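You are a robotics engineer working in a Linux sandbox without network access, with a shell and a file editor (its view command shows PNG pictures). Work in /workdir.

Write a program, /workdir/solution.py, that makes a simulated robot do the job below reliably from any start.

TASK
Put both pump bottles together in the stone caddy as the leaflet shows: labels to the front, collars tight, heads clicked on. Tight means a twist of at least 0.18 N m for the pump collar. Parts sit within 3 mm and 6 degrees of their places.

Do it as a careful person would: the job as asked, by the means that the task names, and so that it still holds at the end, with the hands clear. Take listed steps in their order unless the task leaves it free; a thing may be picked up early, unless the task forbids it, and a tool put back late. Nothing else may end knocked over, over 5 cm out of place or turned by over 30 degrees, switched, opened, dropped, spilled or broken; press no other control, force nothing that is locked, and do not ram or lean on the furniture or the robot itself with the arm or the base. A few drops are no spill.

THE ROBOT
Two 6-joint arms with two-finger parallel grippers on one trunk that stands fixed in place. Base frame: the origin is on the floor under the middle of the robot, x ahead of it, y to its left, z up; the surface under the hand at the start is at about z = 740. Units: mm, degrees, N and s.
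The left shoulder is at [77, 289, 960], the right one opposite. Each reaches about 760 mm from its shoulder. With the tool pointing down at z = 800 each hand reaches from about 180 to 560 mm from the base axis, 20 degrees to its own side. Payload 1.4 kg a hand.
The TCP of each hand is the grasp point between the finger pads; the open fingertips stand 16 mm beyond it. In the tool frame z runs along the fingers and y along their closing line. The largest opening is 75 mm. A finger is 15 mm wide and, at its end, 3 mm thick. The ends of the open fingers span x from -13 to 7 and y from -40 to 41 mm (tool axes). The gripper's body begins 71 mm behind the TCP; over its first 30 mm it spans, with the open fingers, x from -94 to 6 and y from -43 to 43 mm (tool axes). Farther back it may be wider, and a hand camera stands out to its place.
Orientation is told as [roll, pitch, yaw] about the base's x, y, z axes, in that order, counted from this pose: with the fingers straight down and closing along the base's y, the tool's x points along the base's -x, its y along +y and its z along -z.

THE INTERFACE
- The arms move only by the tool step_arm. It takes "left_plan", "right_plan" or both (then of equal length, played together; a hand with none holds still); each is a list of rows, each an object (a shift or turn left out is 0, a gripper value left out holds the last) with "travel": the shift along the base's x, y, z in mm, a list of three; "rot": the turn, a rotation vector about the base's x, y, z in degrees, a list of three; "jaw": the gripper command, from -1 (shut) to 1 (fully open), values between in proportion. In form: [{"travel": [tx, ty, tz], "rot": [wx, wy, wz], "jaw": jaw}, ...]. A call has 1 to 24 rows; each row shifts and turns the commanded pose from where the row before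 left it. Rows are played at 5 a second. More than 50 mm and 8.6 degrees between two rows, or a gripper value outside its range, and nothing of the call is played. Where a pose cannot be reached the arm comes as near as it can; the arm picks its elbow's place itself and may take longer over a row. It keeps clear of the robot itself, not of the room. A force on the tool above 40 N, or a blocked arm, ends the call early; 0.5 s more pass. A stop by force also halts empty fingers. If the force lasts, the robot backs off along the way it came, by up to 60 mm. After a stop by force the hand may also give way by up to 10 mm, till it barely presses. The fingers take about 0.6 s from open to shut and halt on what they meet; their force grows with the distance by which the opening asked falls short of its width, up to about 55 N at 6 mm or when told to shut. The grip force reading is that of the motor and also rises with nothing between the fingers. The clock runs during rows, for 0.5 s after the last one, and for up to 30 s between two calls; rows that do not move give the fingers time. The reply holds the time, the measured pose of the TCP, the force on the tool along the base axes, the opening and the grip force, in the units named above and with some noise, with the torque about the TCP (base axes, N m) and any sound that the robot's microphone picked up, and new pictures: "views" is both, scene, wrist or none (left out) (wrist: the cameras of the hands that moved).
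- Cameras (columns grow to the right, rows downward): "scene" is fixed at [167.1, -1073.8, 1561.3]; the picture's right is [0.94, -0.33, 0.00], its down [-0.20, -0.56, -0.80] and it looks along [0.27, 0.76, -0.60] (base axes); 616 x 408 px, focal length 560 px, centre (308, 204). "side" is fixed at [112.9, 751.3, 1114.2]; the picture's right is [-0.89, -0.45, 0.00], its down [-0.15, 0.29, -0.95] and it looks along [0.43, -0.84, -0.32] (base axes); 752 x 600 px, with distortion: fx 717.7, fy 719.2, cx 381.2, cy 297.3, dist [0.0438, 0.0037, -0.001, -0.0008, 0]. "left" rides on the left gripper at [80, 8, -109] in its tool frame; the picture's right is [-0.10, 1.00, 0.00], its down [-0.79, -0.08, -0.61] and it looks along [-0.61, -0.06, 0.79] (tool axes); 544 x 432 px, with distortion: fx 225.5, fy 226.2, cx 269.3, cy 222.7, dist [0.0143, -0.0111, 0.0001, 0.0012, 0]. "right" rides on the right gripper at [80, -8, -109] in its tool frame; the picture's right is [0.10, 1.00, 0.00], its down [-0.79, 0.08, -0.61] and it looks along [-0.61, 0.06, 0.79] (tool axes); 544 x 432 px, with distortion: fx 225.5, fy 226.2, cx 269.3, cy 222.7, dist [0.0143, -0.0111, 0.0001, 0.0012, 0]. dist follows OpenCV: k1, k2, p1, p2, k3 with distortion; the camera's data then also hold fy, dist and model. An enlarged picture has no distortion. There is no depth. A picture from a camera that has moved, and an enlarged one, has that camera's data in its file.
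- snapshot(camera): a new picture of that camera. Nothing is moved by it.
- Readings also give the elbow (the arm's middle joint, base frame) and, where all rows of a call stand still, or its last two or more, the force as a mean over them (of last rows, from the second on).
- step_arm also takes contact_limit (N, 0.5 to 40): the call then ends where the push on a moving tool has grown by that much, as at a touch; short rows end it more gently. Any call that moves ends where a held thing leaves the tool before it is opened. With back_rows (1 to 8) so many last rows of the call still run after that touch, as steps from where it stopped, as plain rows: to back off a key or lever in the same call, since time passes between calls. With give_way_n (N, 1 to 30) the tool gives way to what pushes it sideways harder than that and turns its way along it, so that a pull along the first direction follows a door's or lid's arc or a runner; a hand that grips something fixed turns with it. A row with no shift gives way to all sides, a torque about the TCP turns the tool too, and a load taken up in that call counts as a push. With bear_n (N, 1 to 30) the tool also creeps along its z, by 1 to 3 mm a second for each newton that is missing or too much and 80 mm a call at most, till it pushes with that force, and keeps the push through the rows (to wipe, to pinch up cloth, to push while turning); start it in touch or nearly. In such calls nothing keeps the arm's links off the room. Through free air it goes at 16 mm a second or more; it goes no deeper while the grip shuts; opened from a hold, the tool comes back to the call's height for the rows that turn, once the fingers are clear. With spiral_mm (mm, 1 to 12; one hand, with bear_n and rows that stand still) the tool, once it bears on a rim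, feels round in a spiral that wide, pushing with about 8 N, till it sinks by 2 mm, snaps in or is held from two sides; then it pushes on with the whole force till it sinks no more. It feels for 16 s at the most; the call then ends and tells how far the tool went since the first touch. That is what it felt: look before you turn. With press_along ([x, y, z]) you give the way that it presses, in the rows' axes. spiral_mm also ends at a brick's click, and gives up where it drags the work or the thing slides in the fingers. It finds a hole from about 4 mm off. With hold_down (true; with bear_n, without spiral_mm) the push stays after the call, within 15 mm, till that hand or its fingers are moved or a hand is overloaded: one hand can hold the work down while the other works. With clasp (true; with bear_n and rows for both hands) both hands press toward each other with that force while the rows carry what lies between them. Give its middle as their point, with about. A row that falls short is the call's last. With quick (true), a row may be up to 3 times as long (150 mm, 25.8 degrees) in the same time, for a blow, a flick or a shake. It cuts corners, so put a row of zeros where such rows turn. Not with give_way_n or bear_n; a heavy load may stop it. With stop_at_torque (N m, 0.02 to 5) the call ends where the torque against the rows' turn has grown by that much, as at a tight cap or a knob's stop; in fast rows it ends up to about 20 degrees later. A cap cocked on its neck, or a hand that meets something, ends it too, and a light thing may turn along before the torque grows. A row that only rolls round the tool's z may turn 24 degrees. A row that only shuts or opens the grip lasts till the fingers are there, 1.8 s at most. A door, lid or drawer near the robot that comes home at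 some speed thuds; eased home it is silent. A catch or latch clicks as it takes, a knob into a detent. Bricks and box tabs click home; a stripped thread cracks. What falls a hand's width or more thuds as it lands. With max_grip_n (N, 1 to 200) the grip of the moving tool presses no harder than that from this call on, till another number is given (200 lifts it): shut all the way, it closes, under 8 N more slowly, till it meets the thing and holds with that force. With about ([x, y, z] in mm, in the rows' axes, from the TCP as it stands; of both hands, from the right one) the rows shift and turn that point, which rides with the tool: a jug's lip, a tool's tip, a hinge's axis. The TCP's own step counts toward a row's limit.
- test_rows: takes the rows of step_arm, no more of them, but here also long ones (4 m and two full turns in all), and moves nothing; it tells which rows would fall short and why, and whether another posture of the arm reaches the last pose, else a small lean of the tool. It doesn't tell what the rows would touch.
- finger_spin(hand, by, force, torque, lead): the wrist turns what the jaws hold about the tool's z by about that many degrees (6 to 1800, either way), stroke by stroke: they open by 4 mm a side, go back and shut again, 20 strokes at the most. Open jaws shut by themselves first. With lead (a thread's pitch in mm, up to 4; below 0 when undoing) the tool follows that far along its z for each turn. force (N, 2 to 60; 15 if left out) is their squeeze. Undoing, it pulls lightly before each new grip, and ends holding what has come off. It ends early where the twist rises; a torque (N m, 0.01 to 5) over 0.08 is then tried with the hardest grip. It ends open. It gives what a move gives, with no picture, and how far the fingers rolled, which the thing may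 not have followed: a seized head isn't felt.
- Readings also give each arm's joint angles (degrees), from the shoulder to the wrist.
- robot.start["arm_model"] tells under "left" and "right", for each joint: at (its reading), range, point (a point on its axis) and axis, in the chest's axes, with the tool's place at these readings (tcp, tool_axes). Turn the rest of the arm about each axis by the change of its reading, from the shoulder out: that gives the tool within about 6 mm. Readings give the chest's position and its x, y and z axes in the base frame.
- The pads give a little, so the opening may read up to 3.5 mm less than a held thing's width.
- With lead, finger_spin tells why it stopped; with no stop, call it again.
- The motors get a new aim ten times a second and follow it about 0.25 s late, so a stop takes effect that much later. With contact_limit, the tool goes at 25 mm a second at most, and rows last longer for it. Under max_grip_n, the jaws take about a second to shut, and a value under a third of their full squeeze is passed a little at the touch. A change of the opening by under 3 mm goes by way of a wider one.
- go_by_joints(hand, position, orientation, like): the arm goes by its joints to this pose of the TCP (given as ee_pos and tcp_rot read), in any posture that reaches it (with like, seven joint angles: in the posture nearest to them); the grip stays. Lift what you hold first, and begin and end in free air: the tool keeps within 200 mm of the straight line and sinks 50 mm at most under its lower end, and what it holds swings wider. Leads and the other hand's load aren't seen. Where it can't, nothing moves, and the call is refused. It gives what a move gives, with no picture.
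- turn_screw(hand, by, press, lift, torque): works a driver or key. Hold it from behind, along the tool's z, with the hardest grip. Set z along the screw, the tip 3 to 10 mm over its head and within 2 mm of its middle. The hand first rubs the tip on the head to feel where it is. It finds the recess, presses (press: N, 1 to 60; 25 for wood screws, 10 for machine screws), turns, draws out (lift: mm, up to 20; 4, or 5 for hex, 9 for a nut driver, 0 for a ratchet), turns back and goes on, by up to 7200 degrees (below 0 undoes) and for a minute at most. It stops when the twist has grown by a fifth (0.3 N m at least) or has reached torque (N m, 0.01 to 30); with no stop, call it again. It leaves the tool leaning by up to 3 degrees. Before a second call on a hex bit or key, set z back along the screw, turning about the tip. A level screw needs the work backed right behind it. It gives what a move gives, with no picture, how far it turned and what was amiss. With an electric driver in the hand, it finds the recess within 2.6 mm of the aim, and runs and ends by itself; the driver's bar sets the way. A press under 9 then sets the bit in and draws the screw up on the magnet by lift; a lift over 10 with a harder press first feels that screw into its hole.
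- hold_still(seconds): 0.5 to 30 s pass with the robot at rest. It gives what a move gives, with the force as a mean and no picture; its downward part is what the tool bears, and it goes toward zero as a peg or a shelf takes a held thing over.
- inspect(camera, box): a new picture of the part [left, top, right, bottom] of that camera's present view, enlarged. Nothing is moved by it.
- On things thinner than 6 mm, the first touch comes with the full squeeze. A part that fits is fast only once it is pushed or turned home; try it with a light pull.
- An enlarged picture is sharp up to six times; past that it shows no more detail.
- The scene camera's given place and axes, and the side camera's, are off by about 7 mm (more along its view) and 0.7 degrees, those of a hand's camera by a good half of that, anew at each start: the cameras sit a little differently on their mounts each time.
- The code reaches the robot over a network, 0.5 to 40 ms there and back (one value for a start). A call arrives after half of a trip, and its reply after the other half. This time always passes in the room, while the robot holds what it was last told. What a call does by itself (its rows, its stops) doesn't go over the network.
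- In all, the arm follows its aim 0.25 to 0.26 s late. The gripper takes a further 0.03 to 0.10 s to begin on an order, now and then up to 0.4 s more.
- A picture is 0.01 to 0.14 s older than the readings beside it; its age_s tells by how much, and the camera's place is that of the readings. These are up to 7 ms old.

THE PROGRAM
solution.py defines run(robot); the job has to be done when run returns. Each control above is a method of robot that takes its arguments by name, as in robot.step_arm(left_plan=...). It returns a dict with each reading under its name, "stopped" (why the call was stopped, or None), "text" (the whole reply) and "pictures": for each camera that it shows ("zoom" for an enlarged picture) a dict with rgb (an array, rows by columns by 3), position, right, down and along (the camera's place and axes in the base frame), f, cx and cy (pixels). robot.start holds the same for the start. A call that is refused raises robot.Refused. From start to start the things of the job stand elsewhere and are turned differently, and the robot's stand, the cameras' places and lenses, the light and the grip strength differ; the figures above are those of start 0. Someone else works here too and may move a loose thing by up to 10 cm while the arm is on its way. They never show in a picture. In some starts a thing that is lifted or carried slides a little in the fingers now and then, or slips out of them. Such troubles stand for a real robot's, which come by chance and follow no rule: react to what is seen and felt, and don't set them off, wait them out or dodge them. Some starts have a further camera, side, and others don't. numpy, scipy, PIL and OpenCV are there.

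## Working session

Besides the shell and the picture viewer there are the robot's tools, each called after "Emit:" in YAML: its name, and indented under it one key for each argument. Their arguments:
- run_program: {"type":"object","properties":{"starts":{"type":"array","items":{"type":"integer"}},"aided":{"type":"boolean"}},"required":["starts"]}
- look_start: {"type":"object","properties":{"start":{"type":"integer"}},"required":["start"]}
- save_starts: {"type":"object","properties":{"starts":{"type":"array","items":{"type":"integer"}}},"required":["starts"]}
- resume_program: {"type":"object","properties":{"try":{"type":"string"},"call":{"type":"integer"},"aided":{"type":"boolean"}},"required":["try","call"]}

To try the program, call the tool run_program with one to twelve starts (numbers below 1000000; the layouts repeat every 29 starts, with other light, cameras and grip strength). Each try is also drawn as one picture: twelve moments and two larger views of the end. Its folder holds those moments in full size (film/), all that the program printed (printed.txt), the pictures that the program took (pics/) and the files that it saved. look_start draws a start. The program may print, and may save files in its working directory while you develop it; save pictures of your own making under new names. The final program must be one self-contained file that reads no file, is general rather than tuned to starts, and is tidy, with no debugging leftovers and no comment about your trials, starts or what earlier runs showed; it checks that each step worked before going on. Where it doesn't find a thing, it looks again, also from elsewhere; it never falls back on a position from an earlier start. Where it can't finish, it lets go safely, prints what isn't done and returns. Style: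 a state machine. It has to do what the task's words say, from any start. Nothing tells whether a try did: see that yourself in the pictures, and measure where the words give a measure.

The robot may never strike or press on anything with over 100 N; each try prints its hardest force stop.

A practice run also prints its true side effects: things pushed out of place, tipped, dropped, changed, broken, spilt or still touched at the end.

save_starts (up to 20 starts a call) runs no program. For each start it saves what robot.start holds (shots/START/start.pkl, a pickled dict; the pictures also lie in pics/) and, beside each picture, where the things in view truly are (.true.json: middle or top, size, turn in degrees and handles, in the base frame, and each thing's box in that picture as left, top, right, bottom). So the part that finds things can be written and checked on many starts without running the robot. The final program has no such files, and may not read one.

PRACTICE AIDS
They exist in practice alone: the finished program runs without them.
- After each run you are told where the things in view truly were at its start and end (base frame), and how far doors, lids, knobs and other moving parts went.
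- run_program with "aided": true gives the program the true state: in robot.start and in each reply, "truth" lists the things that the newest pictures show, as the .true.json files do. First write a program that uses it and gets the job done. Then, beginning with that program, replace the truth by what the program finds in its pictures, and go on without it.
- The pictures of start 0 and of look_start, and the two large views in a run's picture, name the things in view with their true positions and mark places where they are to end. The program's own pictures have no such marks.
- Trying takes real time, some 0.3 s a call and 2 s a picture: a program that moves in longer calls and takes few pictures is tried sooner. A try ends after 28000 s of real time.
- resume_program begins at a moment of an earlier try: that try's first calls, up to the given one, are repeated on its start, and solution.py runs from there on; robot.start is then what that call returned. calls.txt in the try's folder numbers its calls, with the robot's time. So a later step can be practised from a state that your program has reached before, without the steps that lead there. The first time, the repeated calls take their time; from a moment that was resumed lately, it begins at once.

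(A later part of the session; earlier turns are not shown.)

Emit:
run_program:
  starts: [1013,1014,1016,1018,1020,1021]
  aided: true

```text
start 1013: the program ran to its end; ended at 335 s after 344 calls; force stops 0; side effects: none; picture: runs/048_start1013/film.png
truly, at the start (base frame, mm): stone caddy middle [468.0, -22.0, 756.0], turned 90.0 degrees; hand wash bottle middle [591.0, 236.0, 794.0], turned -80.0 degrees; pump barrel middle [674.0, -185.0, 752.0], turned 134.0 degrees; pump spring middle [459.0, -156.0, 753.0], turned -171.0 degrees; pump piston middle [572.0, 19.0, 764.0], turned 31.0 degrees; dish soap bottle middle [701.0, 224.0, 794.0], turned -90.0 degrees; pump barrel middle [509.0, -451.0, 752.0], turned -118.0 degrees; pump spring middle [326.0, -303.0, 753.0], turned 80.0 degrees; pump piston middle [653.0, -311.0, 764.0], turned 162.0 degrees; pump collar middle [477.0, 189.0, 755.0], turned -112.0 degrees; pump head middle [390.0, 295.0, 752.0], turned -80.0 degrees; pump collar middle [361.0, 151.0, 755.0], turned -75.0 degrees; pump head middle [421.0, 424.0, 752.0], turned 3.0 degrees; pump stand middle [572.0, -215.0, 778.0], turned -90.0 degrees
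truly, at the end (base frame, mm): stone caddy middle [468.0, -22.0, 756.0], turned 90.0 degrees; hand wash bottle middle [469.0, -73.0, 802.0], turned 90.0 degrees; pump barrel middle [389.0, -510.0, 751.0], turned -16.0 degrees; pump spring middle [459.0, -156.0, 753.0], turned -171.0 degrees; pump piston middle [342.0, -1.0, 748.0], turned 69.0 degrees; dish soap bottle middle [467.0, 30.0, 802.0], turned 90.0 degrees; pump barrel middle [509.0, -451.0, 752.0], turned -118.0 degrees; pump spring middle [326.0, -303.0, 753.0], turned 80.0 degrees; pump piston middle [402.0, -410.0, 764.0], turned 163.0 degrees; pump collar middle [477.0, 189.0, 755.0], turned -112.0 degrees; pump head middle [390.0, 295.0, 752.0], turned -80.0 degrees; pump collar middle [361.0, 151.0, 755.0], turned -75.0 degrees; pump head middle [421.0, 424.0, 752.0], turned 3.0 degrees; pump stand middle [571.0, -216.0, 778.0], turned -90.0 degrees; leaflet middle [850.0, 22.0, 873.0], turned -90.0 degrees
Setback in carry: the left arm was stopped: the held thing left the tool (injected).
Setback in carry: the left arm was stopped: the held thing left the tool (injected).

start 1014: the program ran to its end; ended at 657 s after 434 calls; force stops 0; side effects: fp rack was pushed out of place; picture: runs/048_start1014/film.png
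truly, at the start (base frame, mm): stone caddy middle [510.0, -114.0, 756.0], turned -76.0 degrees; hand wash bottle middle [594.0, 79.0, 794.0], turned -79.0 degrees; pump barrel middle [331.0, -572.0, 752.0], turned 2.0 degrees; pump spring middle [347.0, -86.0, 753.0], turned -77.0 degrees; pump piston middle [616.0, -215.0, 764.0], turned 11.0 degrees; dish soap bottle middle [529.0, 167.0, 794.0], turned -108.0 degrees; pump barrel middle [346.0, -222.0, 752.0], turned 156.0 degrees; pump spring middle [399.0, -381.0, 753.0], turned -9.0 degrees; pump piston middle [762.0, -388.0, 764.0], turned -152.0 degrees; pump collar middle [319.0, -8.0, 755.0], turned -88.0 degrees; pump head middle [426.0, 143.0, 752.0], turned -118.0 degrees; pump collar middle [328.0, 94.0, 755.0], turned 61.0 degrees; pump head middle [401.0, 268.0, 752.0], turned -63.0 degrees; pump stand middle [572.0, -365.0, 778.0], turned -90.0 degrees
truly, at the end (base frame, mm): stone caddy middle [510.0, -114.0, 756.0], turned -76.0 degrees; hand wash bottle middle [497.0, -64.0, 802.0], turned -76.0 degrees; pump barrel middle [331.0, -572.0, 752.0], turned 2.0 degrees; pump spring middle [347.0, -86.0, 753.0], turned -77.0 degrees; pump piston middle [616.0, -215.0, 764.0], turned 11.0 degrees; dish soap bottle middle [522.0, -164.0, 802.0], turned -76.0 degrees; pump barrel middle [348.0, -223.0, 751.0], turned 156.0 degrees; pump spring middle [399.0, -381.0, 753.0], turned -9.0 degrees; pump piston middle [438.0, -530.0, 764.0], turned -150.0 degrees; pump collar middle [319.0, -8.0, 755.0], turned -88.0 degrees; pump head middle [426.0, 143.0, 752.0], turned -118.0 degrees; pump collar middle [328.0, 94.0, 755.0], turned 61.0 degrees; pump head middle [401.0, 268.0, 752.0], turned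 -63.0 degrees; pump stand middle [520.0, -331.0, 778.0], turned -75.0 degrees; leaflet middle [804.0, -56.0, 873.0], turned -75.0 degrees
Setback in carry: the left arm was stopped: the held thing left the tool (injected).
Setback in carry: the left arm was stopped: the held thing left the tool (injected).
Setback in carry: the right hand was held back.
Setback in carry: the right hand was held back.
Setback in carry: the right arm was stopped: stopped in row 14 (right hand): the held thing left the tool; the commanded pose is now the measured one.

start 1016: the program ran to its end; ended at 323 s after 380 calls; force stops 0; side effects: none; picture: runs/048_start1016/film.png
truly, at the start (base frame, mm): stone caddy middle [570.0, -203.0, 756.0], turned -25.0 degrees; hand wash bottle middle [532.0, 21.0, 794.0], turned -113.0 degrees; pump barrel middle [714.0, -546.0, 752.0], turned 27.0 degrees; pump spring middle [499.0, -538.0, 753.0], turned 172.0 degrees; pump piston middle [401.0, -444.0, 764.0], turned -16.0 degrees; dish soap bottle middle [558.0, 150.0, 794.0], turned -90.0 degrees; pump barrel middle [394.0, -223.0, 752.0], turned -24.0 degrees; pump spring middle [397.0, -572.0, 753.0], turned -63.0 degrees; pump piston middle [567.0, -642.0, 764.0], turned 4.0 degrees; pump collar middle [416.0, -25.0, 755.0], turned -73.0 degrees; pump head middle [453.0, 141.0, 752.0], turned -102.0 degrees; pump collar middle [454.0, 72.0, 755.0], turned -74.0 degrees; pump head middle [562.0, 219.0, 752.0], turned -74.0 degrees; pump stand middle [622.0, -415.0, 778.0], turned -90.0 degrees
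truly, at the end (base frame, mm): stone caddy middle [569.0, -203.0, 756.0], turned -24.0 degrees; hand wash bottle middle [522.0, -182.0, 802.0], turned -23.0 degrees; pump barrel middle [522.0, -181.0, 815.0], turned 36.0 degrees; pump spring middle [499.0, -538.0, 753.0], turned 172.0 degrees; pump piston middle [401.0, -444.0, 764.0], turned -16.0 degrees; dish soap bottle middle [617.0, -224.0, 802.0], turned -24.0 degrees; pump barrel middle [617.0, -224.0, 815.0], turned 62.0 degrees; pump spring middle [397.0, -572.0, 753.0], turned -63.0 degrees; pump piston middle [567.0, -642.0, 764.0], turned 4.0 degrees; pump collar middle [416.0, -25.0, 755.0], turned -73.0 degrees; pump head middle [453.0, 141.0, 752.0], turned -102.0 degrees; pump collar middle [454.0, 72.0, 755.0], turned -74.0 degrees; pump head middle [562.0, 219.0, 752.0], turned -74.0 degrees; pump stand middle [610.0, -417.0, 778.0], turned -90.0 degrees; leaflet middle [851.0, -100.0, 873.0], turned -105.0 degrees
Setback in carry: the right arm was stopped: the held thing left the tool (injected).
Setback in set_down: the right arm does not reach.
Setback in carry: the right arm was stopped: the held thing left the tool (injected).
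Setback in carry: the right arm was stopped: stopped in row 1 (right hand): the held thing left the tool; the commanded pose is now the measured one.

start 1018: the program ran to its end; ended at 385 s after 373 calls; force stops 0; side effects: none; picture: runs/048_start1018/film.png
truly, at the start (base frame, mm): stone caddy middle [436.0, -164.0, 756.0], turned -100.0 degrees; hand wash bottle middle [540.0, 73.0, 794.0], turned -48.0 degrees; pump barrel middle [704.0, -369.0, 752.0], turned 164.0 degrees; pump spring middle [398.0, -343.0, 753.0], turned 76.0 degrees; pump piston middle [556.0, -578.0, 764.0], turned 12.0 degrees; dish soap bottle middle [583.0, 197.0, 794.0], turned -106.0 degrees; pump barrel middle [353.0, -462.0, 751.0], turned 18.0 degrees; pump spring middle [291.0, -450.0, 753.0], turned -45.0 degrees; pump piston middle [347.0, -345.0, 764.0], turned -124.0 degrees; pump collar middle [398.0, -10.0, 755.0], turned -117.0 degrees; pump head middle [327.0, 97.0, 752.0], turned -51.0 degrees; pump collar middle [422.0, 69.0, 755.0], turned -59.0 degrees; pump head middle [350.0, 211.0, 752.0], turned -81.0 degrees; pump stand middle [572.0, -365.0, 778.0], turned -90.0 degrees
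truly, at the end (base frame, mm): stone caddy middle [436.0, -164.0, 756.0], turned -100.0 degrees; hand wash bottle middle [446.0, -114.0, 802.0], turned -100.0 degrees; pump barrel middle [428.0, -216.0, 815.0], turned -37.0 degrees; pump spring middle [398.0, -343.0, 753.0], turned 76.0 degrees; pump piston middle [556.0, -578.0, 764.0], turned 12.0 degrees; dish soap bottle middle [428.0, -216.0, 802.0], turned -100.0 degrees; pump barrel middle [446.0, -114.0, 815.0], turned 52.0 degrees; pump spring middle [291.0, -450.0, 753.0], turned -45.0 degrees; pump piston middle [347.0, -345.0, 764.0], turned -124.0 degrees; pump collar middle [398.0, -10.0, 755.0], turned -117.0 degrees; pump head middle [327.0, 97.0, 752.0], turned -51.0 degrees; pump collar middle [415.0, 70.0, 755.0], turned -61.0 degrees; pump head middle [350.0, 211.0, 752.0], turned -81.0 degrees; pump stand middle [572.0, -365.0, 778.0], turned -90.0 degrees; leaflet middle [769.0, -41.0, 873.0], turned -95.0 degrees
Setback in approach: the barrel is not where it was.
Setback in carry: the right arm was stopped: the held thing left the tool (injected).
Setback in carry: the right arm was stopped: the held thing left the tool (injected).

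start 1020: the program ran to its end; ended at 234 s after 266 calls; force stops 0; side effects: none; picture: runs/048_start1020/film.png
truly, at the start (base frame, mm): stone caddy middle [550.0, -92.0, 756.0], turned -70.0 degrees; hand wash bottle middle [492.0, 79.0, 794.0], turned 7.0 degrees; pump barrel middle [608.0, -444.0, 752.0], turned 49.0 degrees; pump spring middle [481.0, -345.0, 753.0], turned 129.0 degrees; pump piston middle [408.0, -219.0, 764.0], turned -96.0 degrees; dish soap bottle middle [668.0, 198.0, 794.0], turned 111.0 degrees; pump barrel middle [407.0, -159.0, 752.0], turned 117.0 degrees; pump spring middle [662.0, -137.0, 753.0], turned 104.0 degrees; pump piston middle [365.0, -402.0, 764.0], turned 44.0 degrees; pump collar middle [381.0, -43.0, 755.0], turned 155.0 degrees; pump head middle [494.0, 185.0, 752.0], turned -60.0 degrees; pump collar middle [412.0, 124.0, 755.0], turned 112.0 degrees; pump head middle [447.0, 315.0, 752.0], turned -112.0 degrees; pump stand middle [622.0, -315.0, 778.0], turned -90.0 degrees
truly, at the end (base frame, mm): stone caddy middle [550.0, -92.0, 756.0], turned -70.0 degrees; hand wash bottle middle [532.0, -42.0, 802.0], turned -70.0 degrees; pump barrel middle [608.0, -444.0, 752.0], turned 49.0 degrees; pump spring middle [481.0, -345.0, 753.0], turned 129.0 degrees; pump piston middle [405.0, -221.0, 764.0], turned -97.0 degrees; dish soap bottle middle [568.0, -140.0, 802.0], turned -71.0 degrees; pump barrel middle [397.0, -182.0, 752.0], turned -133.0 degrees; pump spring middle [447.0, -504.0, 753.0], turned 96.0 degrees; pump piston middle [365.0, -402.0, 764.0], turned 44.0 degrees; pump collar middle [381.0, -43.0, 755.0], turned 155.0 degrees; pump head middle [494.0,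 185.0, 752.0], turned -60.0 degrees; pump collar middle [355.0, 184.0, 755.0], turned 101.0 degrees; pump head middle [447.0, 315.0, 752.0], turned -112.0 degrees; pump stand middle [622.0, -315.0, 778.0], turned -90.0 degrees; leaflet middle [850.0, -156.0, 873.0], turned -93.0 degrees
Setback in carry: the left arm was stopped: the held thing left the tool (injected).
Setback in carry: the left arm was stopped: the held thing left the tool (injected).

start 1021: the program ran to its end; ended at 295 s after 324 calls; force stops 0; side effects: none; picture: runs/048_start1021/film.png
truly, at the start (base frame, mm): stone caddy middle [490.0, -134.0, 756.0], turned -170.0 degrees; hand wash bottle middle [502.0, 54.0, 794.0], turned 103.0 degrees; pump barrel middle [791.0, -299.0, 752.0], turned 52.0 degrees; pump spring middle [519.0, -447.0, 753.0], turned -13.0 degrees; pump piston middle [414.0, -443.0, 764.0], turned -76.0 degrees; dish soap bottle middle [733.0, 151.0, 794.0], turned -107.0 degrees; pump barrel middle [417.0, -517.0, 751.0], turned 29.0 degrees; pump spring middle [404.0, 8.0, 753.0], turned 42.0 degrees; pump piston middle [655.0, -102.0, 764.0], turned 11.0 degrees; pump collar middle [431.0, 62.0, 755.0], turned 14.0 degrees; pump head middle [590.0, 248.0, 752.0], turned -66.0 degrees; pump collar middle [522.0, 160.0, 755.0], turned -95.0 degrees; pump head middle [385.0, 243.0, 752.0], turned -106.0 degrees; pump stand middle [622.0, -315.0, 778.0], turned -90.0 degrees
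truly, at the end (base frame, mm): stone caddy middle [490.0, -134.0, 756.0], turned -170.0 degrees; hand wash bottle middle [541.0, -125.0, 802.0], turned -170.0 degrees; pump barrel middle [470.0, 217.0, 751.0], turned 143.0 degrees; pump spring middle [519.0, -447.0, 753.0], turned -13.0 degrees; pump piston middle [414.0, -443.0, 764.0], turned -76.0 degrees; dish soap bottle middle [439.0, -143.0, 802.0], turned -171.0 degrees; pump barrel middle [417.0, -517.0, 751.0], turned 29.0 degrees; pump spring middle [332.0, 102.0, 753.0], turned 52.0 degrees; pump piston middle [655.0, -102.0, 764.0], turned 11.0 degrees; pump collar middle [428.0, 76.0, 755.0], turned 13.0 degrees; pump head middle [590.0, 248.0, 752.0], turned -66.0 degrees; pump collar middle [522.0, 160.0, 755.0], turned -95.0 degrees; pump head middle [385.0, 243.0, 752.0], turned -106.0 degrees; pump stand middle [611.0, -317.0, 778.0], turned -91.0 degrees
Setback in carry: the right arm was stopped: the held thing left the tool (injected).
Setback in carry: the left arm was stopped: the held thing left the tool (injected).
```

```bash
cd /workdir && grep -nE "MOVE|SETBACK|FAULT|SEAT" runs/048_start1014/log.txt | cut -c1-260 | head -60; cat src/50_rig.py | sed -n 1,215p
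```

```text
130:[63 t33 c25] MOVE stand green right hold 0 cost 11.91 final False lean 24.0 from [ 574. -366.  778.] to [ 441. -294.] pick [-8. 50. 73. 35. -4. -8.]
168:[88 t61 c27] MOVE piston green right hold 1 cost 4.28 final False lean 60.0 from [ 766. -389.  764.] to [ 441. -534.] pick [-7. 78. 41.  1. -1. -1.]
201:[108 t80 c29] MOVE green green left hold 0 cost 0.48 final True lean 54.0 from [532. 169. 794.] to [ 525. -164.] pick [-2. 41. 89. 30. 51. 62.]
221:[121 t98 c29] FAULT ['green', 0.75] at [588.6 -54.  895.5]
222:[121 t98 c29] SETBACK carry the left arm was stopped: the held thing left the tool (injected)
250:[140 t106 c34] MOVE amber amber left hold 0 cost 0.53 final True lean 48.0 from [583. 127. 794.] to [500. -63.] pick [-11.  43.  85.  15.  33.  33.]
270:[153 t124 c34] FAULT ['amber', 0.95] at [501.1 -56.4 852.4]
271:[153 t124 c34] SETBACK carry the left arm was stopped: the held thing left the tool (injected)
295:[169 t127 c39] MOVE green green left hold 0 cost 2.97 final False lean -42.0 from [573.  43. 765.] to [421.  46.] pick [-17.  48.  97.  -5.  30.  28.]
326:[188 t152 c41] MOVE green green right hold 0 cost 0.75 final True lean 24.0 from [421.  45. 794.] to [ 526. -163.] pick [45. 45. 72. 45. 14. 36.]
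345:[200 t172 c41] SETBACK carry the right hand was held back
363:[213 t174 c43] MOVE green green right hold 0 cost 2.38 final False lean 25.09 from [ 520. -143.  893.] to [421.  46.] pick [ 13.  44.  52.  74. -28. -63.]
379:[222 t185 c44] MOVE green green right hold 0 cost 1.24 final True lean 56.0 from [420.  45. 794.] to [ 526. -163.] pick [ 45.  26. 122. -23.   3.   2.]
396:[232 t197 c45] SETBACK carry the right hand was held back
412:[244 t200 c46] MOVE green green right hold 0 cost 2.31 final False lean 60.37 from [ 539. -143.  894.] to [421.  46.] pick [  8.  18. 111.  -5. -34. -20.]
428:[253 t209 c48] MOVE green green right hold 0 cost 1.38 final True lean 72.0 from [421.  47. 794.] to [ 526. -163.] pick [ 57.  35. 122. -40.  45.  19.]
491:[286 t238 c49] SEAT green [-0.2 -0.2 -0.2  0.1 -0.1 -0.2] tilt 0.19 False
493:[286 t238 c50] MOVE stand amber right hold 0 cost 0.78 final False lean 24.0 from [ 440. -295.  778.] to [ 575. -365.] pick [ -2.  23. 116.  21. -13. -30.]
515:[300 t254 c50] SETBACK carry the right arm was stopped: stopped in row 14 (right hand): the held thing left the tool; the commanded pose is now the measured one
708:[378 t589 c321] MOVE amber amber right hold 0 cost 1.91 final False lean -36.0 from [ 481. -110.  794.] to [ 441. -634.] pick [  9.  29. 132. -22. -39. -44.]
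745:[401 t624 c323] MOVE amber amber right hold 0 cost 0.45 final True lean 36.0 from [ 441. -635.  794.] to [501. -61.] pick [-39.  36.  92.  19.  13.  16.]
811:[434 t656 c325] SEAT amber [-1.1  1.1  0.1  0.9  0.5 -0.9] tilt 0.98 False
# ---------------------------------------------------------------------------- moving and looking

ROW_TRAVEL, ROW_TURN, MAX_ROWS = 45.0, 8.2, 24
GREATEST_LAG = 11.0


class Setback(Exception):
    """A step did not go as planned."""


class Rig:
    """Talks to the robot, and keeps the scene up to date with its replies.

    Snapped tells whether a snap has been heard since the fingers last closed.
    """

    def __init__(self, robot, scene):
        self.robot, self.scene, self.reply, self.snapped = robot, scene, robot.start, False

    @property
    def fell_short(self):
        return "out of reach" in self.reply["text"]

    def take(self, reply):
        self.reply = reply
        self.snapped |= "snap" in str(reply.get("heard"))
        for arm in self.scene.arms:
            arm.follow(arm.reading(reply))
            arm.gap = reply[arm.name + "_finger_gap"]

    def play(self, arm, rows, **options):
        """Plays the rows as far as the arm can follow them; returns why they were stopped, or None."""
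        for first in range(0, len(rows), MAX_ROWS):
            self.take(self.robot.step_arm(**{arm.name + "_plan": rows[first:first + MAX_ROWS]}, **options))
            if self.reply["stopped"]:
                arm.aim = arm.joints
            if self.reply["stopped"] or self.fell_short:
                break
        return self.reply["stopped"]

    def relax(self, arm):
        """Aims the arm at where it stands, so that it no longer strains against anything."""
        arm.feel_stop()
        joints = arm.joints.clip(LOWEST + 1, HIGHEST - 1)
        tool = arm.shoulder @ forward(joints) @ inv(TOOL_DOWN)
        with contextlib.suppress(self.robot.Refused):
            self.take(self.robot.go_by_joints(
                hand=arm.name, position=tool[:3, 3].tolist(), like=list(self.reply[arm.name + "_joint angles"]),
                orientation=Rotation.from_matrix(tool[:3, :3]).as_euler("xyz", degrees=True).tolist()))
            arm.aim = joints

    @staticmethod
    def rows(postures, pace):
        """Rows along straight lines in joint space, starting and ending gently."""
        postures = np.array(postures)
        knots = np.arange(len(postures))

        def steps(at):
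            tools = forward(np.stack([np.interp(at, knots, joint) for joint in postures.T], 1))
            return np.diff(tools[:, :3, 3], axis=0), rotvec(tools[1:] @ inv(tools[:-1]))

        fine = np.linspace(0, knots[-1], 20 * knots[-1] + 1)
        travel, turn = steps(fine)
        time = np.r_[0, np.maximum(norm(travel, axis=1) / ROW_TRAVEL, norm(turn, axis=1) / ROW_TURN).cumsum()] / pace
        shares = np.ones(1) if time[-1] < 0.5 else np.r_[0.5, np.ones(math.ceil(time[-1]) - 1), 0.5]
        travel, turn = steps(np.interp(np.r_[0, shares.cumsum()] / shares.sum() * time[-1], time, fine))
        return [{"travel": a.tolist(), "rot": b.tolist()} for a, b in zip(travel, turn)]

    def drive(self, arm, postures, pace=1.0, gap=None, touching=False, **options):
        """Moves the aim through the postures. In free air, where the arm comes to rest shows where it is aiming."""
        rows = self.rows([arm.aim, *postures], pace)
        if gap is not None:
            rows[0]["jaw"] = self.jaw(gap)
        arm.aim = postures[-1]
        stopped = self.play(arm, rows, **options)
        if stopped and not (touching and options):
            raise Setback(f"the {arm.name} arm was stopped: {stopped}")
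        if arm.held and arm.gap < EMPTY_GAP:
            raise Setback(f"the {arm.held.kind} has slipped from the fingers")
        if arm.lag() > GREATEST_LAG and not touching:
            raise Setback(f"the {arm.name} hand was held back")
        if self.fell_short:
            self.relax(arm)
        elif not touching:
            arm.aim = arm.aim + 0.4 * (arm.joints - arm.aim)
        return stopped

    def trace(self, arm, tools, force):
        """Moves the aim through tool poses that lie close together, one in each row, bearing down more and more."""
        postures = np.vstack([arm.aim, arm.joints_for(np.array(tools))])
        give = yielding(arm.joints, -force, apply(inv(arm.base.pose), arm.held.middle))
        postures += np.linspace(0, give, len(postures))
        arm.aim = postures[-1]
        stopped = self.play(arm, [row for pair in zip(postures, postures[1:]) for row in self.rows(pair, 1.0)])
        if stopped:
            raise Setback(f"the {arm.name} arm was stopped: {stopped}")

    def push(self, arm, joints, force, point):
        """Aims so far past a posture that the hand pushes upwards with this force at the point, and in no other way."""
        self.drive(arm, [joints + yielding(joints, force, apply(inv(arm.base.pose), point))], 0.1, touching=True)

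    def load(self, arm, weight, point):
        """Takes on a weight at the point, or gives it off; the arm then bends otherwise than its motors read."""
        self.push(arm, arm.aim, weight, point)
        arm.aim = arm.joints
        arm.wobble.loosen(4 * WOBBLE)

    @staticmethod
    def line(arm, goal):
        """Postures that take the tool straight to the goal."""
        start = arm.tool_at(arm.aim)
        step = unscrew(inv(start) @ goal)
        parts = np.linspace(0, 1, 2 + int(norm(step) / 12))[1:]
        return arm.joints_for(np.array([start @ screw(part * step) for part in parts]))

    def glide(self, arm, goal, pace=0.35, **options):
        postures = self.line(arm, goal)
        if arm.leeway(postures).min() < -2:
            raise Setback(f"the {arm.name} arm does not reach")
        return self.drive(arm, postures, pace, **options)

    def settle(self, arm, goal, tries=4):
        """Glides to the goal, and makes up for what the joints' friction holds back."""
        for _ in range(tries):
            if norm(unscrew(inv(arm.tool.pose) @ goal)) > 1.0:
                self.glide(arm, goal)

    def rise(self, arm, height, pace=0.4):
        """Upwards into free air, as far as the arm reaches."""
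        postures = self.line(arm, aloft(arm.tool.pose, height))
        postures = postures[np.minimum.accumulate(arm.leeway(postures)) > min(-0.5, arm.leeway(arm.joints))]
        if len(postures):
            self.drive(arm, postures, pace, touching=True)
            if arm.lag() > GREATEST_LAG:
                self.relax(arm)
            arm.aim = arm.joints

    @staticmethod
    def jaw(gap):
        return float(np.clip(2 * gap / FULL_GAP - 1, -1, 1))

    def grip(self, arm, force):
        arm.squeezing, self.snapped = True, False
        self.play(arm, [{"jaw": -1.0}], max_grip_n=force)

    def open(self, arm, gap):
        self.play(arm, [{"jaw": self.jaw(gap)}])
        arm.squeezing = False

    def picture(self, camera, points=None, margin=0.0):
        """A new picture, enlarged around the points if any are given; None if they are out of view."""
        if points is None:
            data = self.robot.snapshot(camera=camera.name)["pictures"][camera.name]
        else:
            local = apply(inv(camera.pose), points)
            local = local[local[:, 2] > 30]
            if not len(local):
                return None
            pixels = camera.f * local[:, :2] / local[:, 2:] + camera.centre
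            low, high = np.maximum(pixels.min(0), 0), np.minimum(pixels.max(0), camera.size)
            if (high <= low).any():
                return None
            wanted = high - low + 2 * margin * camera.f / local[:, 2].mean()
            size = camera.size * np.clip((wanted / camera.size).max(), 1 / 6, 1)
            corner = np.clip((low + high - size) / 2, 0, camera.size - size)
            frame = np.round(np.r_[corner, corner + size]).astype(int).tolist()
            data = self.robot.inspect(camera=camera.name, box=frame)["pictures"]["zoom"]
        for arm in self.scene.arms:
            if camera is arm.camera:
                arm.follow(camera_pose(data) @ inv(arm.mount))
        return Picture(camera, data)


def verdict(verdicts):
    """True if any picture shows the thing, else False if any shows that it is not there, else None."""
    return max(verdicts, key=[None, False, True].index, default=None)


class Eyes:
    """Measures where things are whose place is roughly known."""

    def __init__(self, rig, scene):
        self.rig, self.scene, self.belief = rig, scene, scene.belief

    def fit(self, picture, frame, shape, hidden):
        placed = self.belief.between(picture.camera, frame)[0]
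        middle = apply(placed, shape.middle)
        along_view = carried(inv(pose(swing(UP, middle), middle)) @ placed)
        across, deep = 0.1 + 0.0002 * norm(middle), 0.006 * norm(middle)
        floor = along_view @ variances((across, across, deep, 0.5, 0.5, 0.2)) @ along_view.T
        fit = Fit(picture, shape, placed, self.belief.spread(picture.camera, frame) + floor, hidden).best()
        fit.absorb = lambda: self.belief.absorb(picture.camera, frame, fit.step, fit.information, floor)
        return fit

    def find_fingers(self, arm, picture):
        """Learns how the camera sits on its hand from the outline of the fingers."""
        shape = Shape(finger_pieces(-1, arm.gap) + finger_pieces(1, arm.gap), DARK)
        mount = arm.camera.local
        fit = self.fit(picture, arm.tool, shape,
                       lambda points, _: GRIPPER_SHAPE.hides(mount[:3, 3], apply(mount, points)))
        if fit.match > 0.55:
            fit.absorb()
        return fit.match > 0.55

    def trial(self, picture, thing):
        hidden = self.scene.occlusion(picture.camera, thing.kind, thing.middle, [thing])
        return self.fit(picture, thing, thing.shape, hidden)

    def find_spout(self, picture, head, fit):
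        """The round body of a head fits at any turn, so the head is turned to where its spout is clearly seen."""
        if fit.share < 0.5 or not 0.4 < fit.match < 0.93 or fit.spout() > 0.12:
            return fit
        best = max(fit.spun(), key=Fit.spout)
        if best.spout() < max(fit.spout(), 0) + 0.08 or best.match < max(fit.match + 0.06, 0.8):
            return fit
```

View /workdir/runs/048_start1014/film.png

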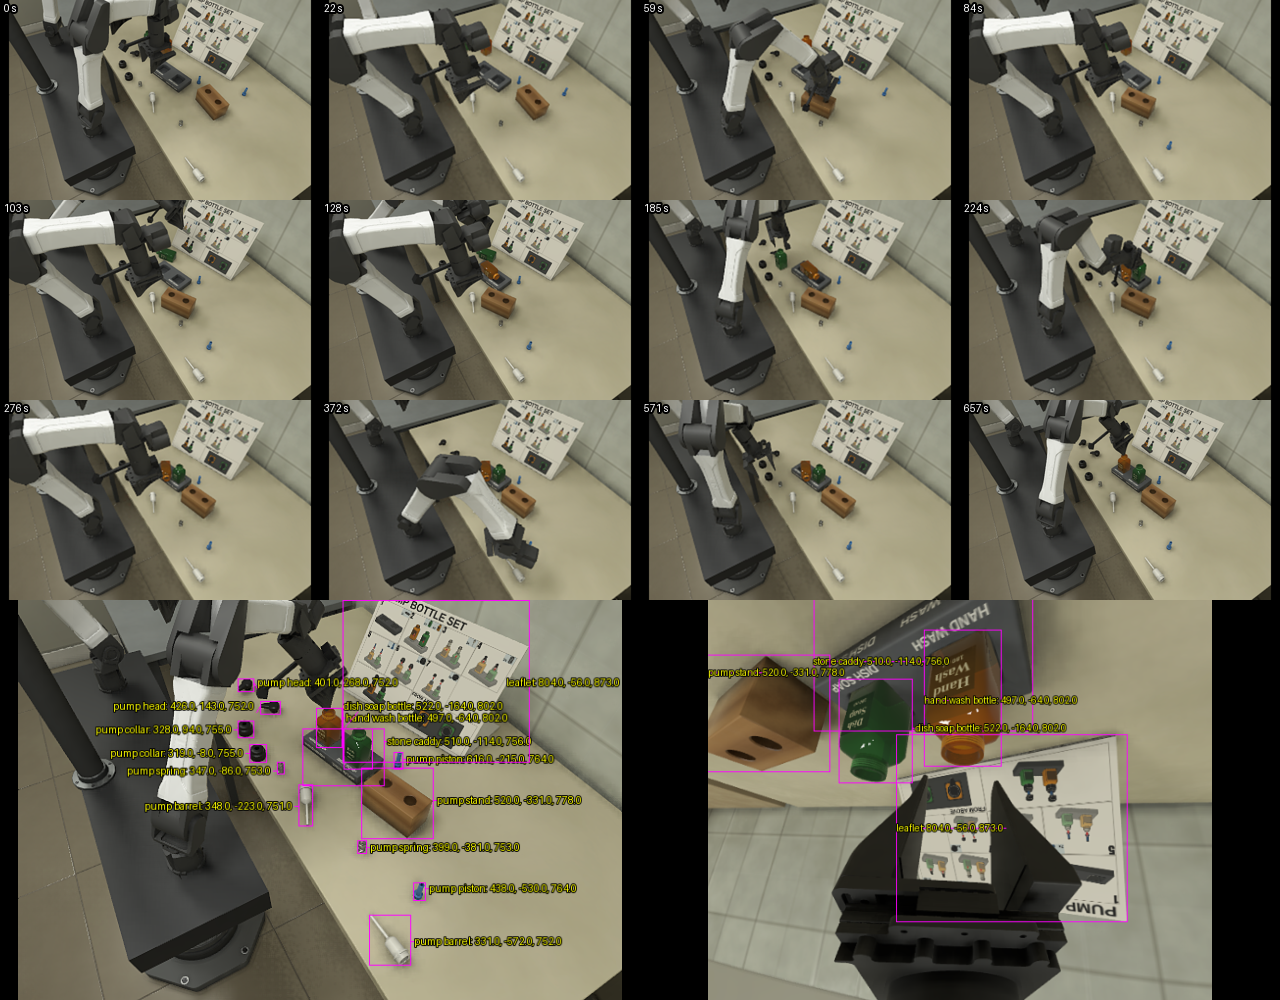

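```bash
cd /workdir && sed -n '326,366p;379,400p' runs/048_start1014/log.txt | cut -c1-250; cat src/30_arm.py
```

```text
[188 t152 c41] MOVE green green right hold 0 cost 0.75 final True lean 24.0 from [421.  45. 794.] to [ 526. -163.] pick [45. 45. 72. 45. 14. 36.]
[188 t152 c41] == approach
[189 t158 c41]     left 21 rows [-179.5  288.3  110.7]  -> [ 234.4  331.  1003.3] F [3.5 0.2 2.2] T [0.04, 0.03, -0.04] gap 45.6 0.1  left joints allow a turn about the tool's z of: [130.0, -130.0]
[190 t161 c41]     right 12 rows [ 182.   370.3 -113.4]  -> [416.5  38.9 889.8] F [-1.9 -1.8 -0.1] T [-0.02, 0.09, 0.06] gap 47.9 0.0  right joints allow a turn about the tool's z of: [80.0, -160.0]
[191 t161 c41]   fit 89 right green m0.91 s1.00 x0 step [-1.1  1.   0.7  0.1  0.3 -0. ] scale 3.0
[191 t161 c41]        green at [421.6  44.8 794. ] tilt 0.0 yaw -150.3 TRUE d=[2.6 2.8 0. ] tilt 0 yaw -150.0
[192 t162 c41]     right 2 rows [  1.   -0.1 -11.7]  -> [418.   39.8 880. ] F [-0.6  0.6  0.5] T [0.01, 0.04, 0.02] gap 47.9 0.0  right joints allow a turn about the tool's z of: [80.0, -160.0]
[193 t164 c41]     right 3 rows [ -0.2  -0.  -25.9]  -> [417.3  40.  853.1] F [3.4 4.4 1.1] T [-0.05, 0.06, 0.0] gap 47.9 0.0  right joints allow a turn about the tool's z of: [80.0, -160.0]
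[194 t164 c41]   fit 90 right green m0.93 s1.00 x3 step [-0.4 -1.1  0.9  0.   0.2  0.2] scale 3.3
[194 t164 c41]        green at [421.5  45.4 794. ] tilt 0.1 yaw -150.2 TRUE d=[2.5 3.4 0. ] tilt 0 yaw -150.0
[195 t164 c41]     right 1 rows [-0.1  0.9 -2.5]  -> [416.9  40.2 849.3] F [ 2.8  2.6 -0.1] T [-0.04, -0.01, 0.0] gap 47.9 0.1  right joints allow a turn about the tool's z of: [80.0, -160.0]
[196 t165 c41]     right 1 rows [0.2 0.1 0.4]  -> [416.8  40.2 849.3] F [2.8 1.3 0.2] T [-0.04, 0.01, 0.02] gap 47.9 0.1  right joints allow a turn about the tool's z of: [80.0, -160.0]
[196 t165 c41] == grasp
[197 t166 c41]     right 1 rows [0 0 0] {'max_grip_n': 55} -> [417.9  40.7 850.5] F [0.9 1.6 1.3] T [-0.06, 0.05, 0.02] gap 31.6 55.0  right joints allow a turn about the tool's z of: [80.0, -160.0]
[198 t168 c41]     right 4 rows [ 0.8 -0.2 40.5]  -> [418.2  40.7 887.9] F [-4.2 -4.6 -1.9] T [0.04, -0.01, 0.0] gap 31.6 55.4  right joints allow a turn about the tool's z of: [80.0, -160.0]
[199 t168 c41]   fit 91 right green m0.94 s0.84 x0 step [-0.  -0.1 -0.3  0.   0.2  0.1] scale 2.9
[199 t168 c41]        green at [421.4  45.7 831.8] tilt 0.2 yaw -150.1 TRUE d=[1.4 2.7 0.8] tilt 0 yaw -150.0
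[199 t168 c41] == carry
[200 t172 c41]     right 15 rows [ 105.7 -207.6   11.2]  -> [ 516.2 -154.9  921.8] F [-0.9 -1.4 28.6] T [-0.07, 0.69, 0.0] gap 32.2 55.3  right joints allow a turn about the tool's z of: [190.0, -50.0]
[200 t172 c41] SETBACK carry the right hand was held back
[200 t172 c41] == recover
[202 t173 c41]     right 1 rows [0 0 0]  -> [ 516.9 -152.   929.1] F [-3.2 -1.5  7.6] T [-0.04, 0.12, 0.01] gap 31.9 54.7  right joints allow a turn about the tool's z of: [190.0, -50.0]
[203 t174 c41]     right 3 rows [ 1.6  2.6 27.3]  -> [ 517.5 -151.9  947.9] F [-0.8 -0.7 -1.1] T [0.02, -0.01, 0.01] gap 31.6 54.5  right joints allow a turn about the tool's z of: [190.0, -50.0]
[204 t174 c41]   fit 92 right caddy m1.00 s0.50 x1 step [-1.  -3.8  1.  -0.   0.1  0. ] scale 2.4
[204 t174 c41]        caddy at [ 511.1 -112.4  755.7] tilt 0.2 yaw -76.0 TRUE d=[ 1.1  1.6 -0.3] tilt 0 yaw -76.0
[205 t174 c41]   fit 93 scene caddy m1.00 s0.69 x1 step [ 1.4  1.   1.  -0.1 -0.  -0.1] scale 2.3
[205 t174 c41]        caddy at [ 512.9 -112.7  755.7] tilt 0.2 yaw -76.0 TRUE d=[ 2.9  1.3 -0.3] tilt 0 yaw -76.0
[206 t174 c41]   fit 94 side caddy m1.00 s0.73 x0 step [ 0.2  0.1  0.2 -0.1 -0.   0. ] scale 3.4
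[206 t174 c41]        caddy at [ 513.  -112.6  755.7] tilt 0.2 yaw -76.0 TRUE d=[ 3.   1.4 -0.3] tilt 0 yaw -76.0
[208 t174 c41]   fit 95 side amber m0.83 s0.68 x1 step [ 1.  -0.3 -1.7 -0.5 -0.2 -0.2] scale 3.4
[208 t174 c41]        amber at [ 505.  -116.9  796.2] tilt 89.9 yaw -95.4 TRUE d=[ 3.   2.1 -0.8] tilt 90 yaw -94.0
[209 t174 c42]   blob side grey [262. 183.] 1132 [('collar', 1335, 0)]
[212 t174 c42]   blob right grey [ 268. -104.] 829 [('head', 1189, 0), ('collar', 1037, 0)]
[213 t174 c42]   fit 96 right green m0.92 s0.84 x1 step [ 1.6 -1.5  0.2 -0.8 -0.9 -0.1] scale 3.0
[213 t174 c42]        green at [ 520.2 -143.2  892.9] tilt 5.3 yaw -78.2 TRUE d=[ 3.2  1.8 -0.1] tilt 5 yaw -79.0
[213 t174 c42] KNOWN {} lea[852 -43]t3 sta[ 440 -294]t3 cad[ 513 -112]t3 bar[ 331 -573]t3 pis[ 618 -214]t3 pis[ 440 -533]t3 spr[ 400 -381]t3 amb[ 505 -116]t3? bar[ 348 -219]t3 col[321  -5]t3 hea[403 271]t3 col[330  97]t3 hea[428 146]t3 spr[348 -83]t3
[213 t174 c42] == carry
[213 t174 c43] MOVE green green right hold 0 cost 2.38 final False lean 25.09 from [ 520. -143.  893.] to [421.  46.] pick [ 13.  44.  52.  74. -28. -63.]
[213 t174 c43] == carry
[214 t179 c43]     right 13 rows [-100.7  191.9  -57.3]  -> [416.7  39.2 893. ] F [1.9 1.5 0.7] T [-0.03, 0.07, -0.03] gap 31.7 55.0  right joints allow a turn about the tool's z of: [160.0, -80.0]
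[215 t179 c43]   fit 97 right green m0.92 s0.85 x0 step [-0.1 -0.  -0.  -0.1  0.  -0.1] scale 3.0
[222 t185 c44] MOVE green green right hold 0 cost 1.24 final True lean 56.0 from [420.  45. 794.] to [ 526. -163.] pick [ 45.  26. 122. -23.   3.   2.]
[222 t185 c44] == approach
[223 t189 c44]     right 8 rows [-3.  -2.5 -4.4]  -> [414.5  35.8 886.1] F [ 2.5  3.5 -1.4] T [-0.07, 0.03, -0.07] gap 47.8 0.1  right joints allow a turn about the tool's z of: [120.0, -120.0]
[224 t189 c44]   fit 100 right green m0.80 s0.69 x1 step [-1.5 -0.6 -0.4 -0.1  0.1 -0.1] scale 3.8
[224 t189 c44]        green at [419.9  45.7 794. ] tilt 0.1 yaw -80.2 TRUE d=[ 2.9  4.7 -0. ] tilt 0 yaw -80.0
[225 t190 c44]     right 2 rows [ -0.5   1.7 -12.3]  -> [413.9  38.4 875.5] F [-0.4 -1.5  0.2] T [0.01, -0.06, 0.08] gap 47.8 0.1  right joints allow a turn about the tool's z of: [110.0, -120.0]
[226 t191 c44]     right 3 rows [ -0.1   0.2 -25.5]  -> [413.5  39.  849.5] F [-0.3 -0.7  1.6] T [-0.02, 0.04, 0.02] gap 47.8 0.1  right joints allow a turn about the tool's z of: [110.0, -120.0]
[227 t191 c44]   fit 101 right green m0.92 s0.90 x2 step [-0.8  0.2 -1.1 -0.2  0.  -0.8] scale 3.0
[227 t191 c44]        green at [419.8  45.8 794. ] tilt 0.2 yaw -80.9 TRUE d=[ 2.8  4.8 -0. ] tilt 0 yaw -80.0
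[228 t192 c44]     right 1 rows [ 0.3  0.5 -4.1]  -> [414.1  39.7 845.6] F [ 1.5 -0.5  2.4] T [-0.07, 0.03, 0.07] gap 47.8 0.0  right joints allow a turn about the tool's z of: [110.0, -120.0]
[228 t192 c44] == grasp
[229 t193 c44]     right 1 rows [0 0 0] {'max_grip_n': 55} -> [414.   39.8 845.6] F [-1.2 -0.4 -0.1] T [0.01, -0.03, 0.01] gap 31.8 54.9  right joints allow a turn about the tool's z of: [110.0, -120.0]
[230 t194 c44]     right 4 rows [-0.  -0.1 40.1]  -> [413.6  38.2 883.6] F [ 0.1 -0.9 -3.8] T [0.04, -0.03, 0.02] gap 31.8 55.2  right joints allow a turn about the tool's z of: [110.0, -120.0]
[231 t194 c45]   fit 102 right green m0.91 s0.83 x0 step [-1.   0.4 -0.1  0.4  0.3 -1.3] scale 2.8
[231 t194 c45]        green at [418.5  45.  832.1] tilt 0.0 yaw -82.1 TRUE d=[3.5 4.  1.1] tilt 1 yaw -81.0
[231 t194 c45] == carry
[232 t197 c45]     right 12 rows [ 105.8 -206.1   10.4]  -> [ 532.  -152.9  921.6] F [-1.4  0.8 12.1] T [0.08, 0.43, -0.03] gap 31.9 54.6  right joints allow a turn about the tool's z of: [140.0, -90.0]
[232 t197 c45] SETBACK carry the right hand was held back
[232 t197 c45] == recover
[234 t198 c45]     right 1 rows [0 0 0]  -> [ 533.  -151.   924.9] F [-2.8 -0.7  1.6] T [0.06, -0.01, -0.02] gap 31.8 55.1  right joints allow a turn about the tool's z of: [140.0, -90.0]
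[235 t200 c45]     right 3 rows [ 1.   1.8 23.2]  -> [ 532.6 -150.7  943.1] F [ 0.1 -0.1 -2. ] T [0.02, -0.02, 0.0] gap 31.8 55.2  right joints allow a turn about the tool's z of: [140.0, -100.0]
[236 t200 c45]   fit 103 scene caddy m1.00 s0.33 x0 step [ 0.9 -1.   1.3 -0.1 -0.  -0.1] scale 2.3
# ---------------------------------------------------------------------------- kinematics

HANDS = ("left", "right")
SIDE = {"left": 1, "right": -1}
SHOULDER = {"left": np.array([60.0, 300.0, 960.0]), "right": np.array([60.0, -300.0, 960.0])}
UPPER_ARM, FOREARM, WRIST, SHOULDER_OFFSET, FOREARM_BEND = 264.0, 252.24, 74.0, 20.0, 13.76
WRIST_TO_TCP = np.array([44.0, 0.0, 166.3])
LOWEST = np.array([-148.0, -88.0, 20.0, -88.0, -88.0, -118.0])
HIGHEST = np.array([148.0, 118.0, 175.0, 88.0, 88.0, 118.0])
WRIST_STOP = 90.0
STIFFNESS = np.array([300.0, 300, 300, 20, 20, 20])  # N m per radian
TOOL_DOWN = spin(Y, 180)


def links(joints):
    """The poses of upper arm, forearm, wrist and tool, seen from the shoulder, for one posture or many."""
    upper = spin(Z, joints[..., 0]) @ shift(x=SHOULDER_OFFSET) @ spin(Y, joints[..., 1])
    forearm = upper @ shift(z=UPPER_ARM) @ spin(Y, joints[..., 2] - FOREARM_BEND)
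    wrist = forearm @ shift(z=FOREARM) @ spin(Y, joints[..., 3] + FOREARM_BEND)
    tool = wrist @ shift(z=WRIST) @ spin(X, joints[..., 4]) @ spin(Z, joints[..., 5]) @ shift(*WRIST_TO_TCP)
    return upper, forearm, wrist, tool


def forward(joints):
    return links(joints)[-1]


def inverse(tools):
    """Joint angles for tool poses seen from the shoulder. Beyond reach the elbow comes out under its range."""
    turn = tools[..., :3, :3]
    wrist = tools[..., :3, 3] - turn @ WRIST_TO_TCP
    bearing = np.arctan2(wrist[..., 1], wrist[..., 0])
    cos, sin = np.cos(bearing)[..., None], np.sin(bearing)[..., None]
    outward, across = cos * turn[..., 0, :] + sin * turn[..., 1, :], cos * turn[..., 1, :] - sin * turn[..., 0, :]
    pitch = np.arctan2(outward[..., 2], turn[..., 2, 2]) % (2 * math.pi)
    out = np.hypot(wrist[..., 0], wrist[..., 1]) - SHOULDER_OFFSET - WRIST * np.sin(pitch)
    high = wrist[..., 2] - WRIST * np.cos(pitch)
    stretch = (out ** 2 + high ** 2 - UPPER_ARM ** 2 - FOREARM ** 2) / (2 * UPPER_ARM * FOREARM)
    bend = np.arccos(np.clip(stretch, -1, 1))
    upper = np.arctan2(out, high) - np.arctan2(FOREARM * np.sin(bend), UPPER_ARM + FOREARM * np.cos(bend))
    elbow = bend + FOREARM_BEND * DEG - np.maximum(stretch - 1, 0)
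    sideways, roll = -np.arcsin(np.clip(across[..., 2], -1, 1)), np.arctan2(across[..., 0], across[..., 1])
    return np.degrees(np.stack([bearing, upper, elbow, pitch - upper - elbow, sideways, roll], -1))


def elbow_bend(joints):
    return np.maximum(joints[..., 2] - FOREARM_BEND, 1)


def stop_gain(joints):
    """How much earlier the wrist meets its stop for each degree that it is bent more than it reads."""
    return 0.5 + 32 / elbow_bend(joints)


def yielding(joints, force, point):
    """How far the soft joints give way to an upward force at a point seen from the shoulder."""
    steps = forward(joints + 0.01 * np.eye(6)) @ inv(forward(joints))
    levers = (apply(steps, [point])[:, 0, 2] - point[2]) / (10 * DEG)
    return np.degrees(force * levers / STIFFNESS)


# Sections of a finger: z, x of its sloping edge, thickness. Its straight edge is at FINGER_FRONT.
FINGER = np.array([[16, -6, 2.5], [-12, -31, 6.5], [-27, -45, 13], [-40, -60, 19], [-51, -94, 24], [-68, -94, 24]])
FINGER_FRONT = 6.0
PAD = np.array([-1.5, 0.0, 8.0])
FULL_GAP, EMPTY_GAP = 75.0, 1.8
TIP_BALLS = 16
LINK_BALLS = [np.array([(0, 0, z, 48.0) for z in np.linspace(0, UPPER_ARM, 6)]),
              np.array([(0, 0, z, 45.0) for z in np.linspace(50, FOREARM, 5)]),
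              np.array([(50, 0, 0, 45.0), (50, 0, WRIST, 45.0)])]


@functools.lru_cache
def hand_balls(gap):
    """Balls (x, y, z, radius) in the tool frame that fill the fingers, the gripper and its camera.

    They are the more generous the farther they lie from the pads, where the pose is known best.
    The first TIP_BALLS of them are the fingertips.
    """
    balls = []
    for z in (14.5, 9, 3, -4, -12, -22, -33, -45, -58):
        back, thick = (np.interp(-z, -FINGER[:, 0], FINGER[:, k]) for k in (1, 2))
        count = 2 + int((FINGER_FRONT - back - thick) / max(14, 1.3 * thick))
        for x in np.linspace(back + thick / 2, FINGER_FRONT - thick / 2, count):
            balls += [(x, side * (gap + thick) / 2, z, thick / 2) for side in (-1, 1)]
    balls += [(-88, side * (gap / 2 + y), -58, 8) for side in (-1, 1) for y in (5, 19)]
    balls += [(x, y, -78, 15) for x in (-84, -58, -31, -5) for y in (-32, -11, 11, 32)]
    balls += [(-44, 0, z, 30) for z in (-105, -135, -165)] + [(-83, 0, -98, 18)]
    balls += [(x, 0, -120, 12) for x in (0, 20, 40, 60)]
    balls += [(88 + x, y, z - 120, 7.5) for x, z in ((8, 1), (-1, 8), (-8, -1), (1, -8)) for y in (-13, 0, 13)]
    balls = np.array(balls, float)
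    balls[:, 3] += 0.025 * norm(balls[:, [0, 2]] - PAD[[0, 2]], axis=1)
    return balls


def aloft(tools, height):
    """Tool poses drawn back upwards, as steeply as open fingers can slide off what is between them."""
    closing, raised = tools[..., :3, Y], np.array(tools)
    raised[..., :3, 3] += height * unit(UP - closing * closing[..., 2:])
    return raised


def place_balls(poses, balls):
    places = apply(poses, balls[:, :3])
    return np.concatenate([places, np.broadcast_to(balls[:, 3:], places.shape[:-1] + (1,))], -1)
```

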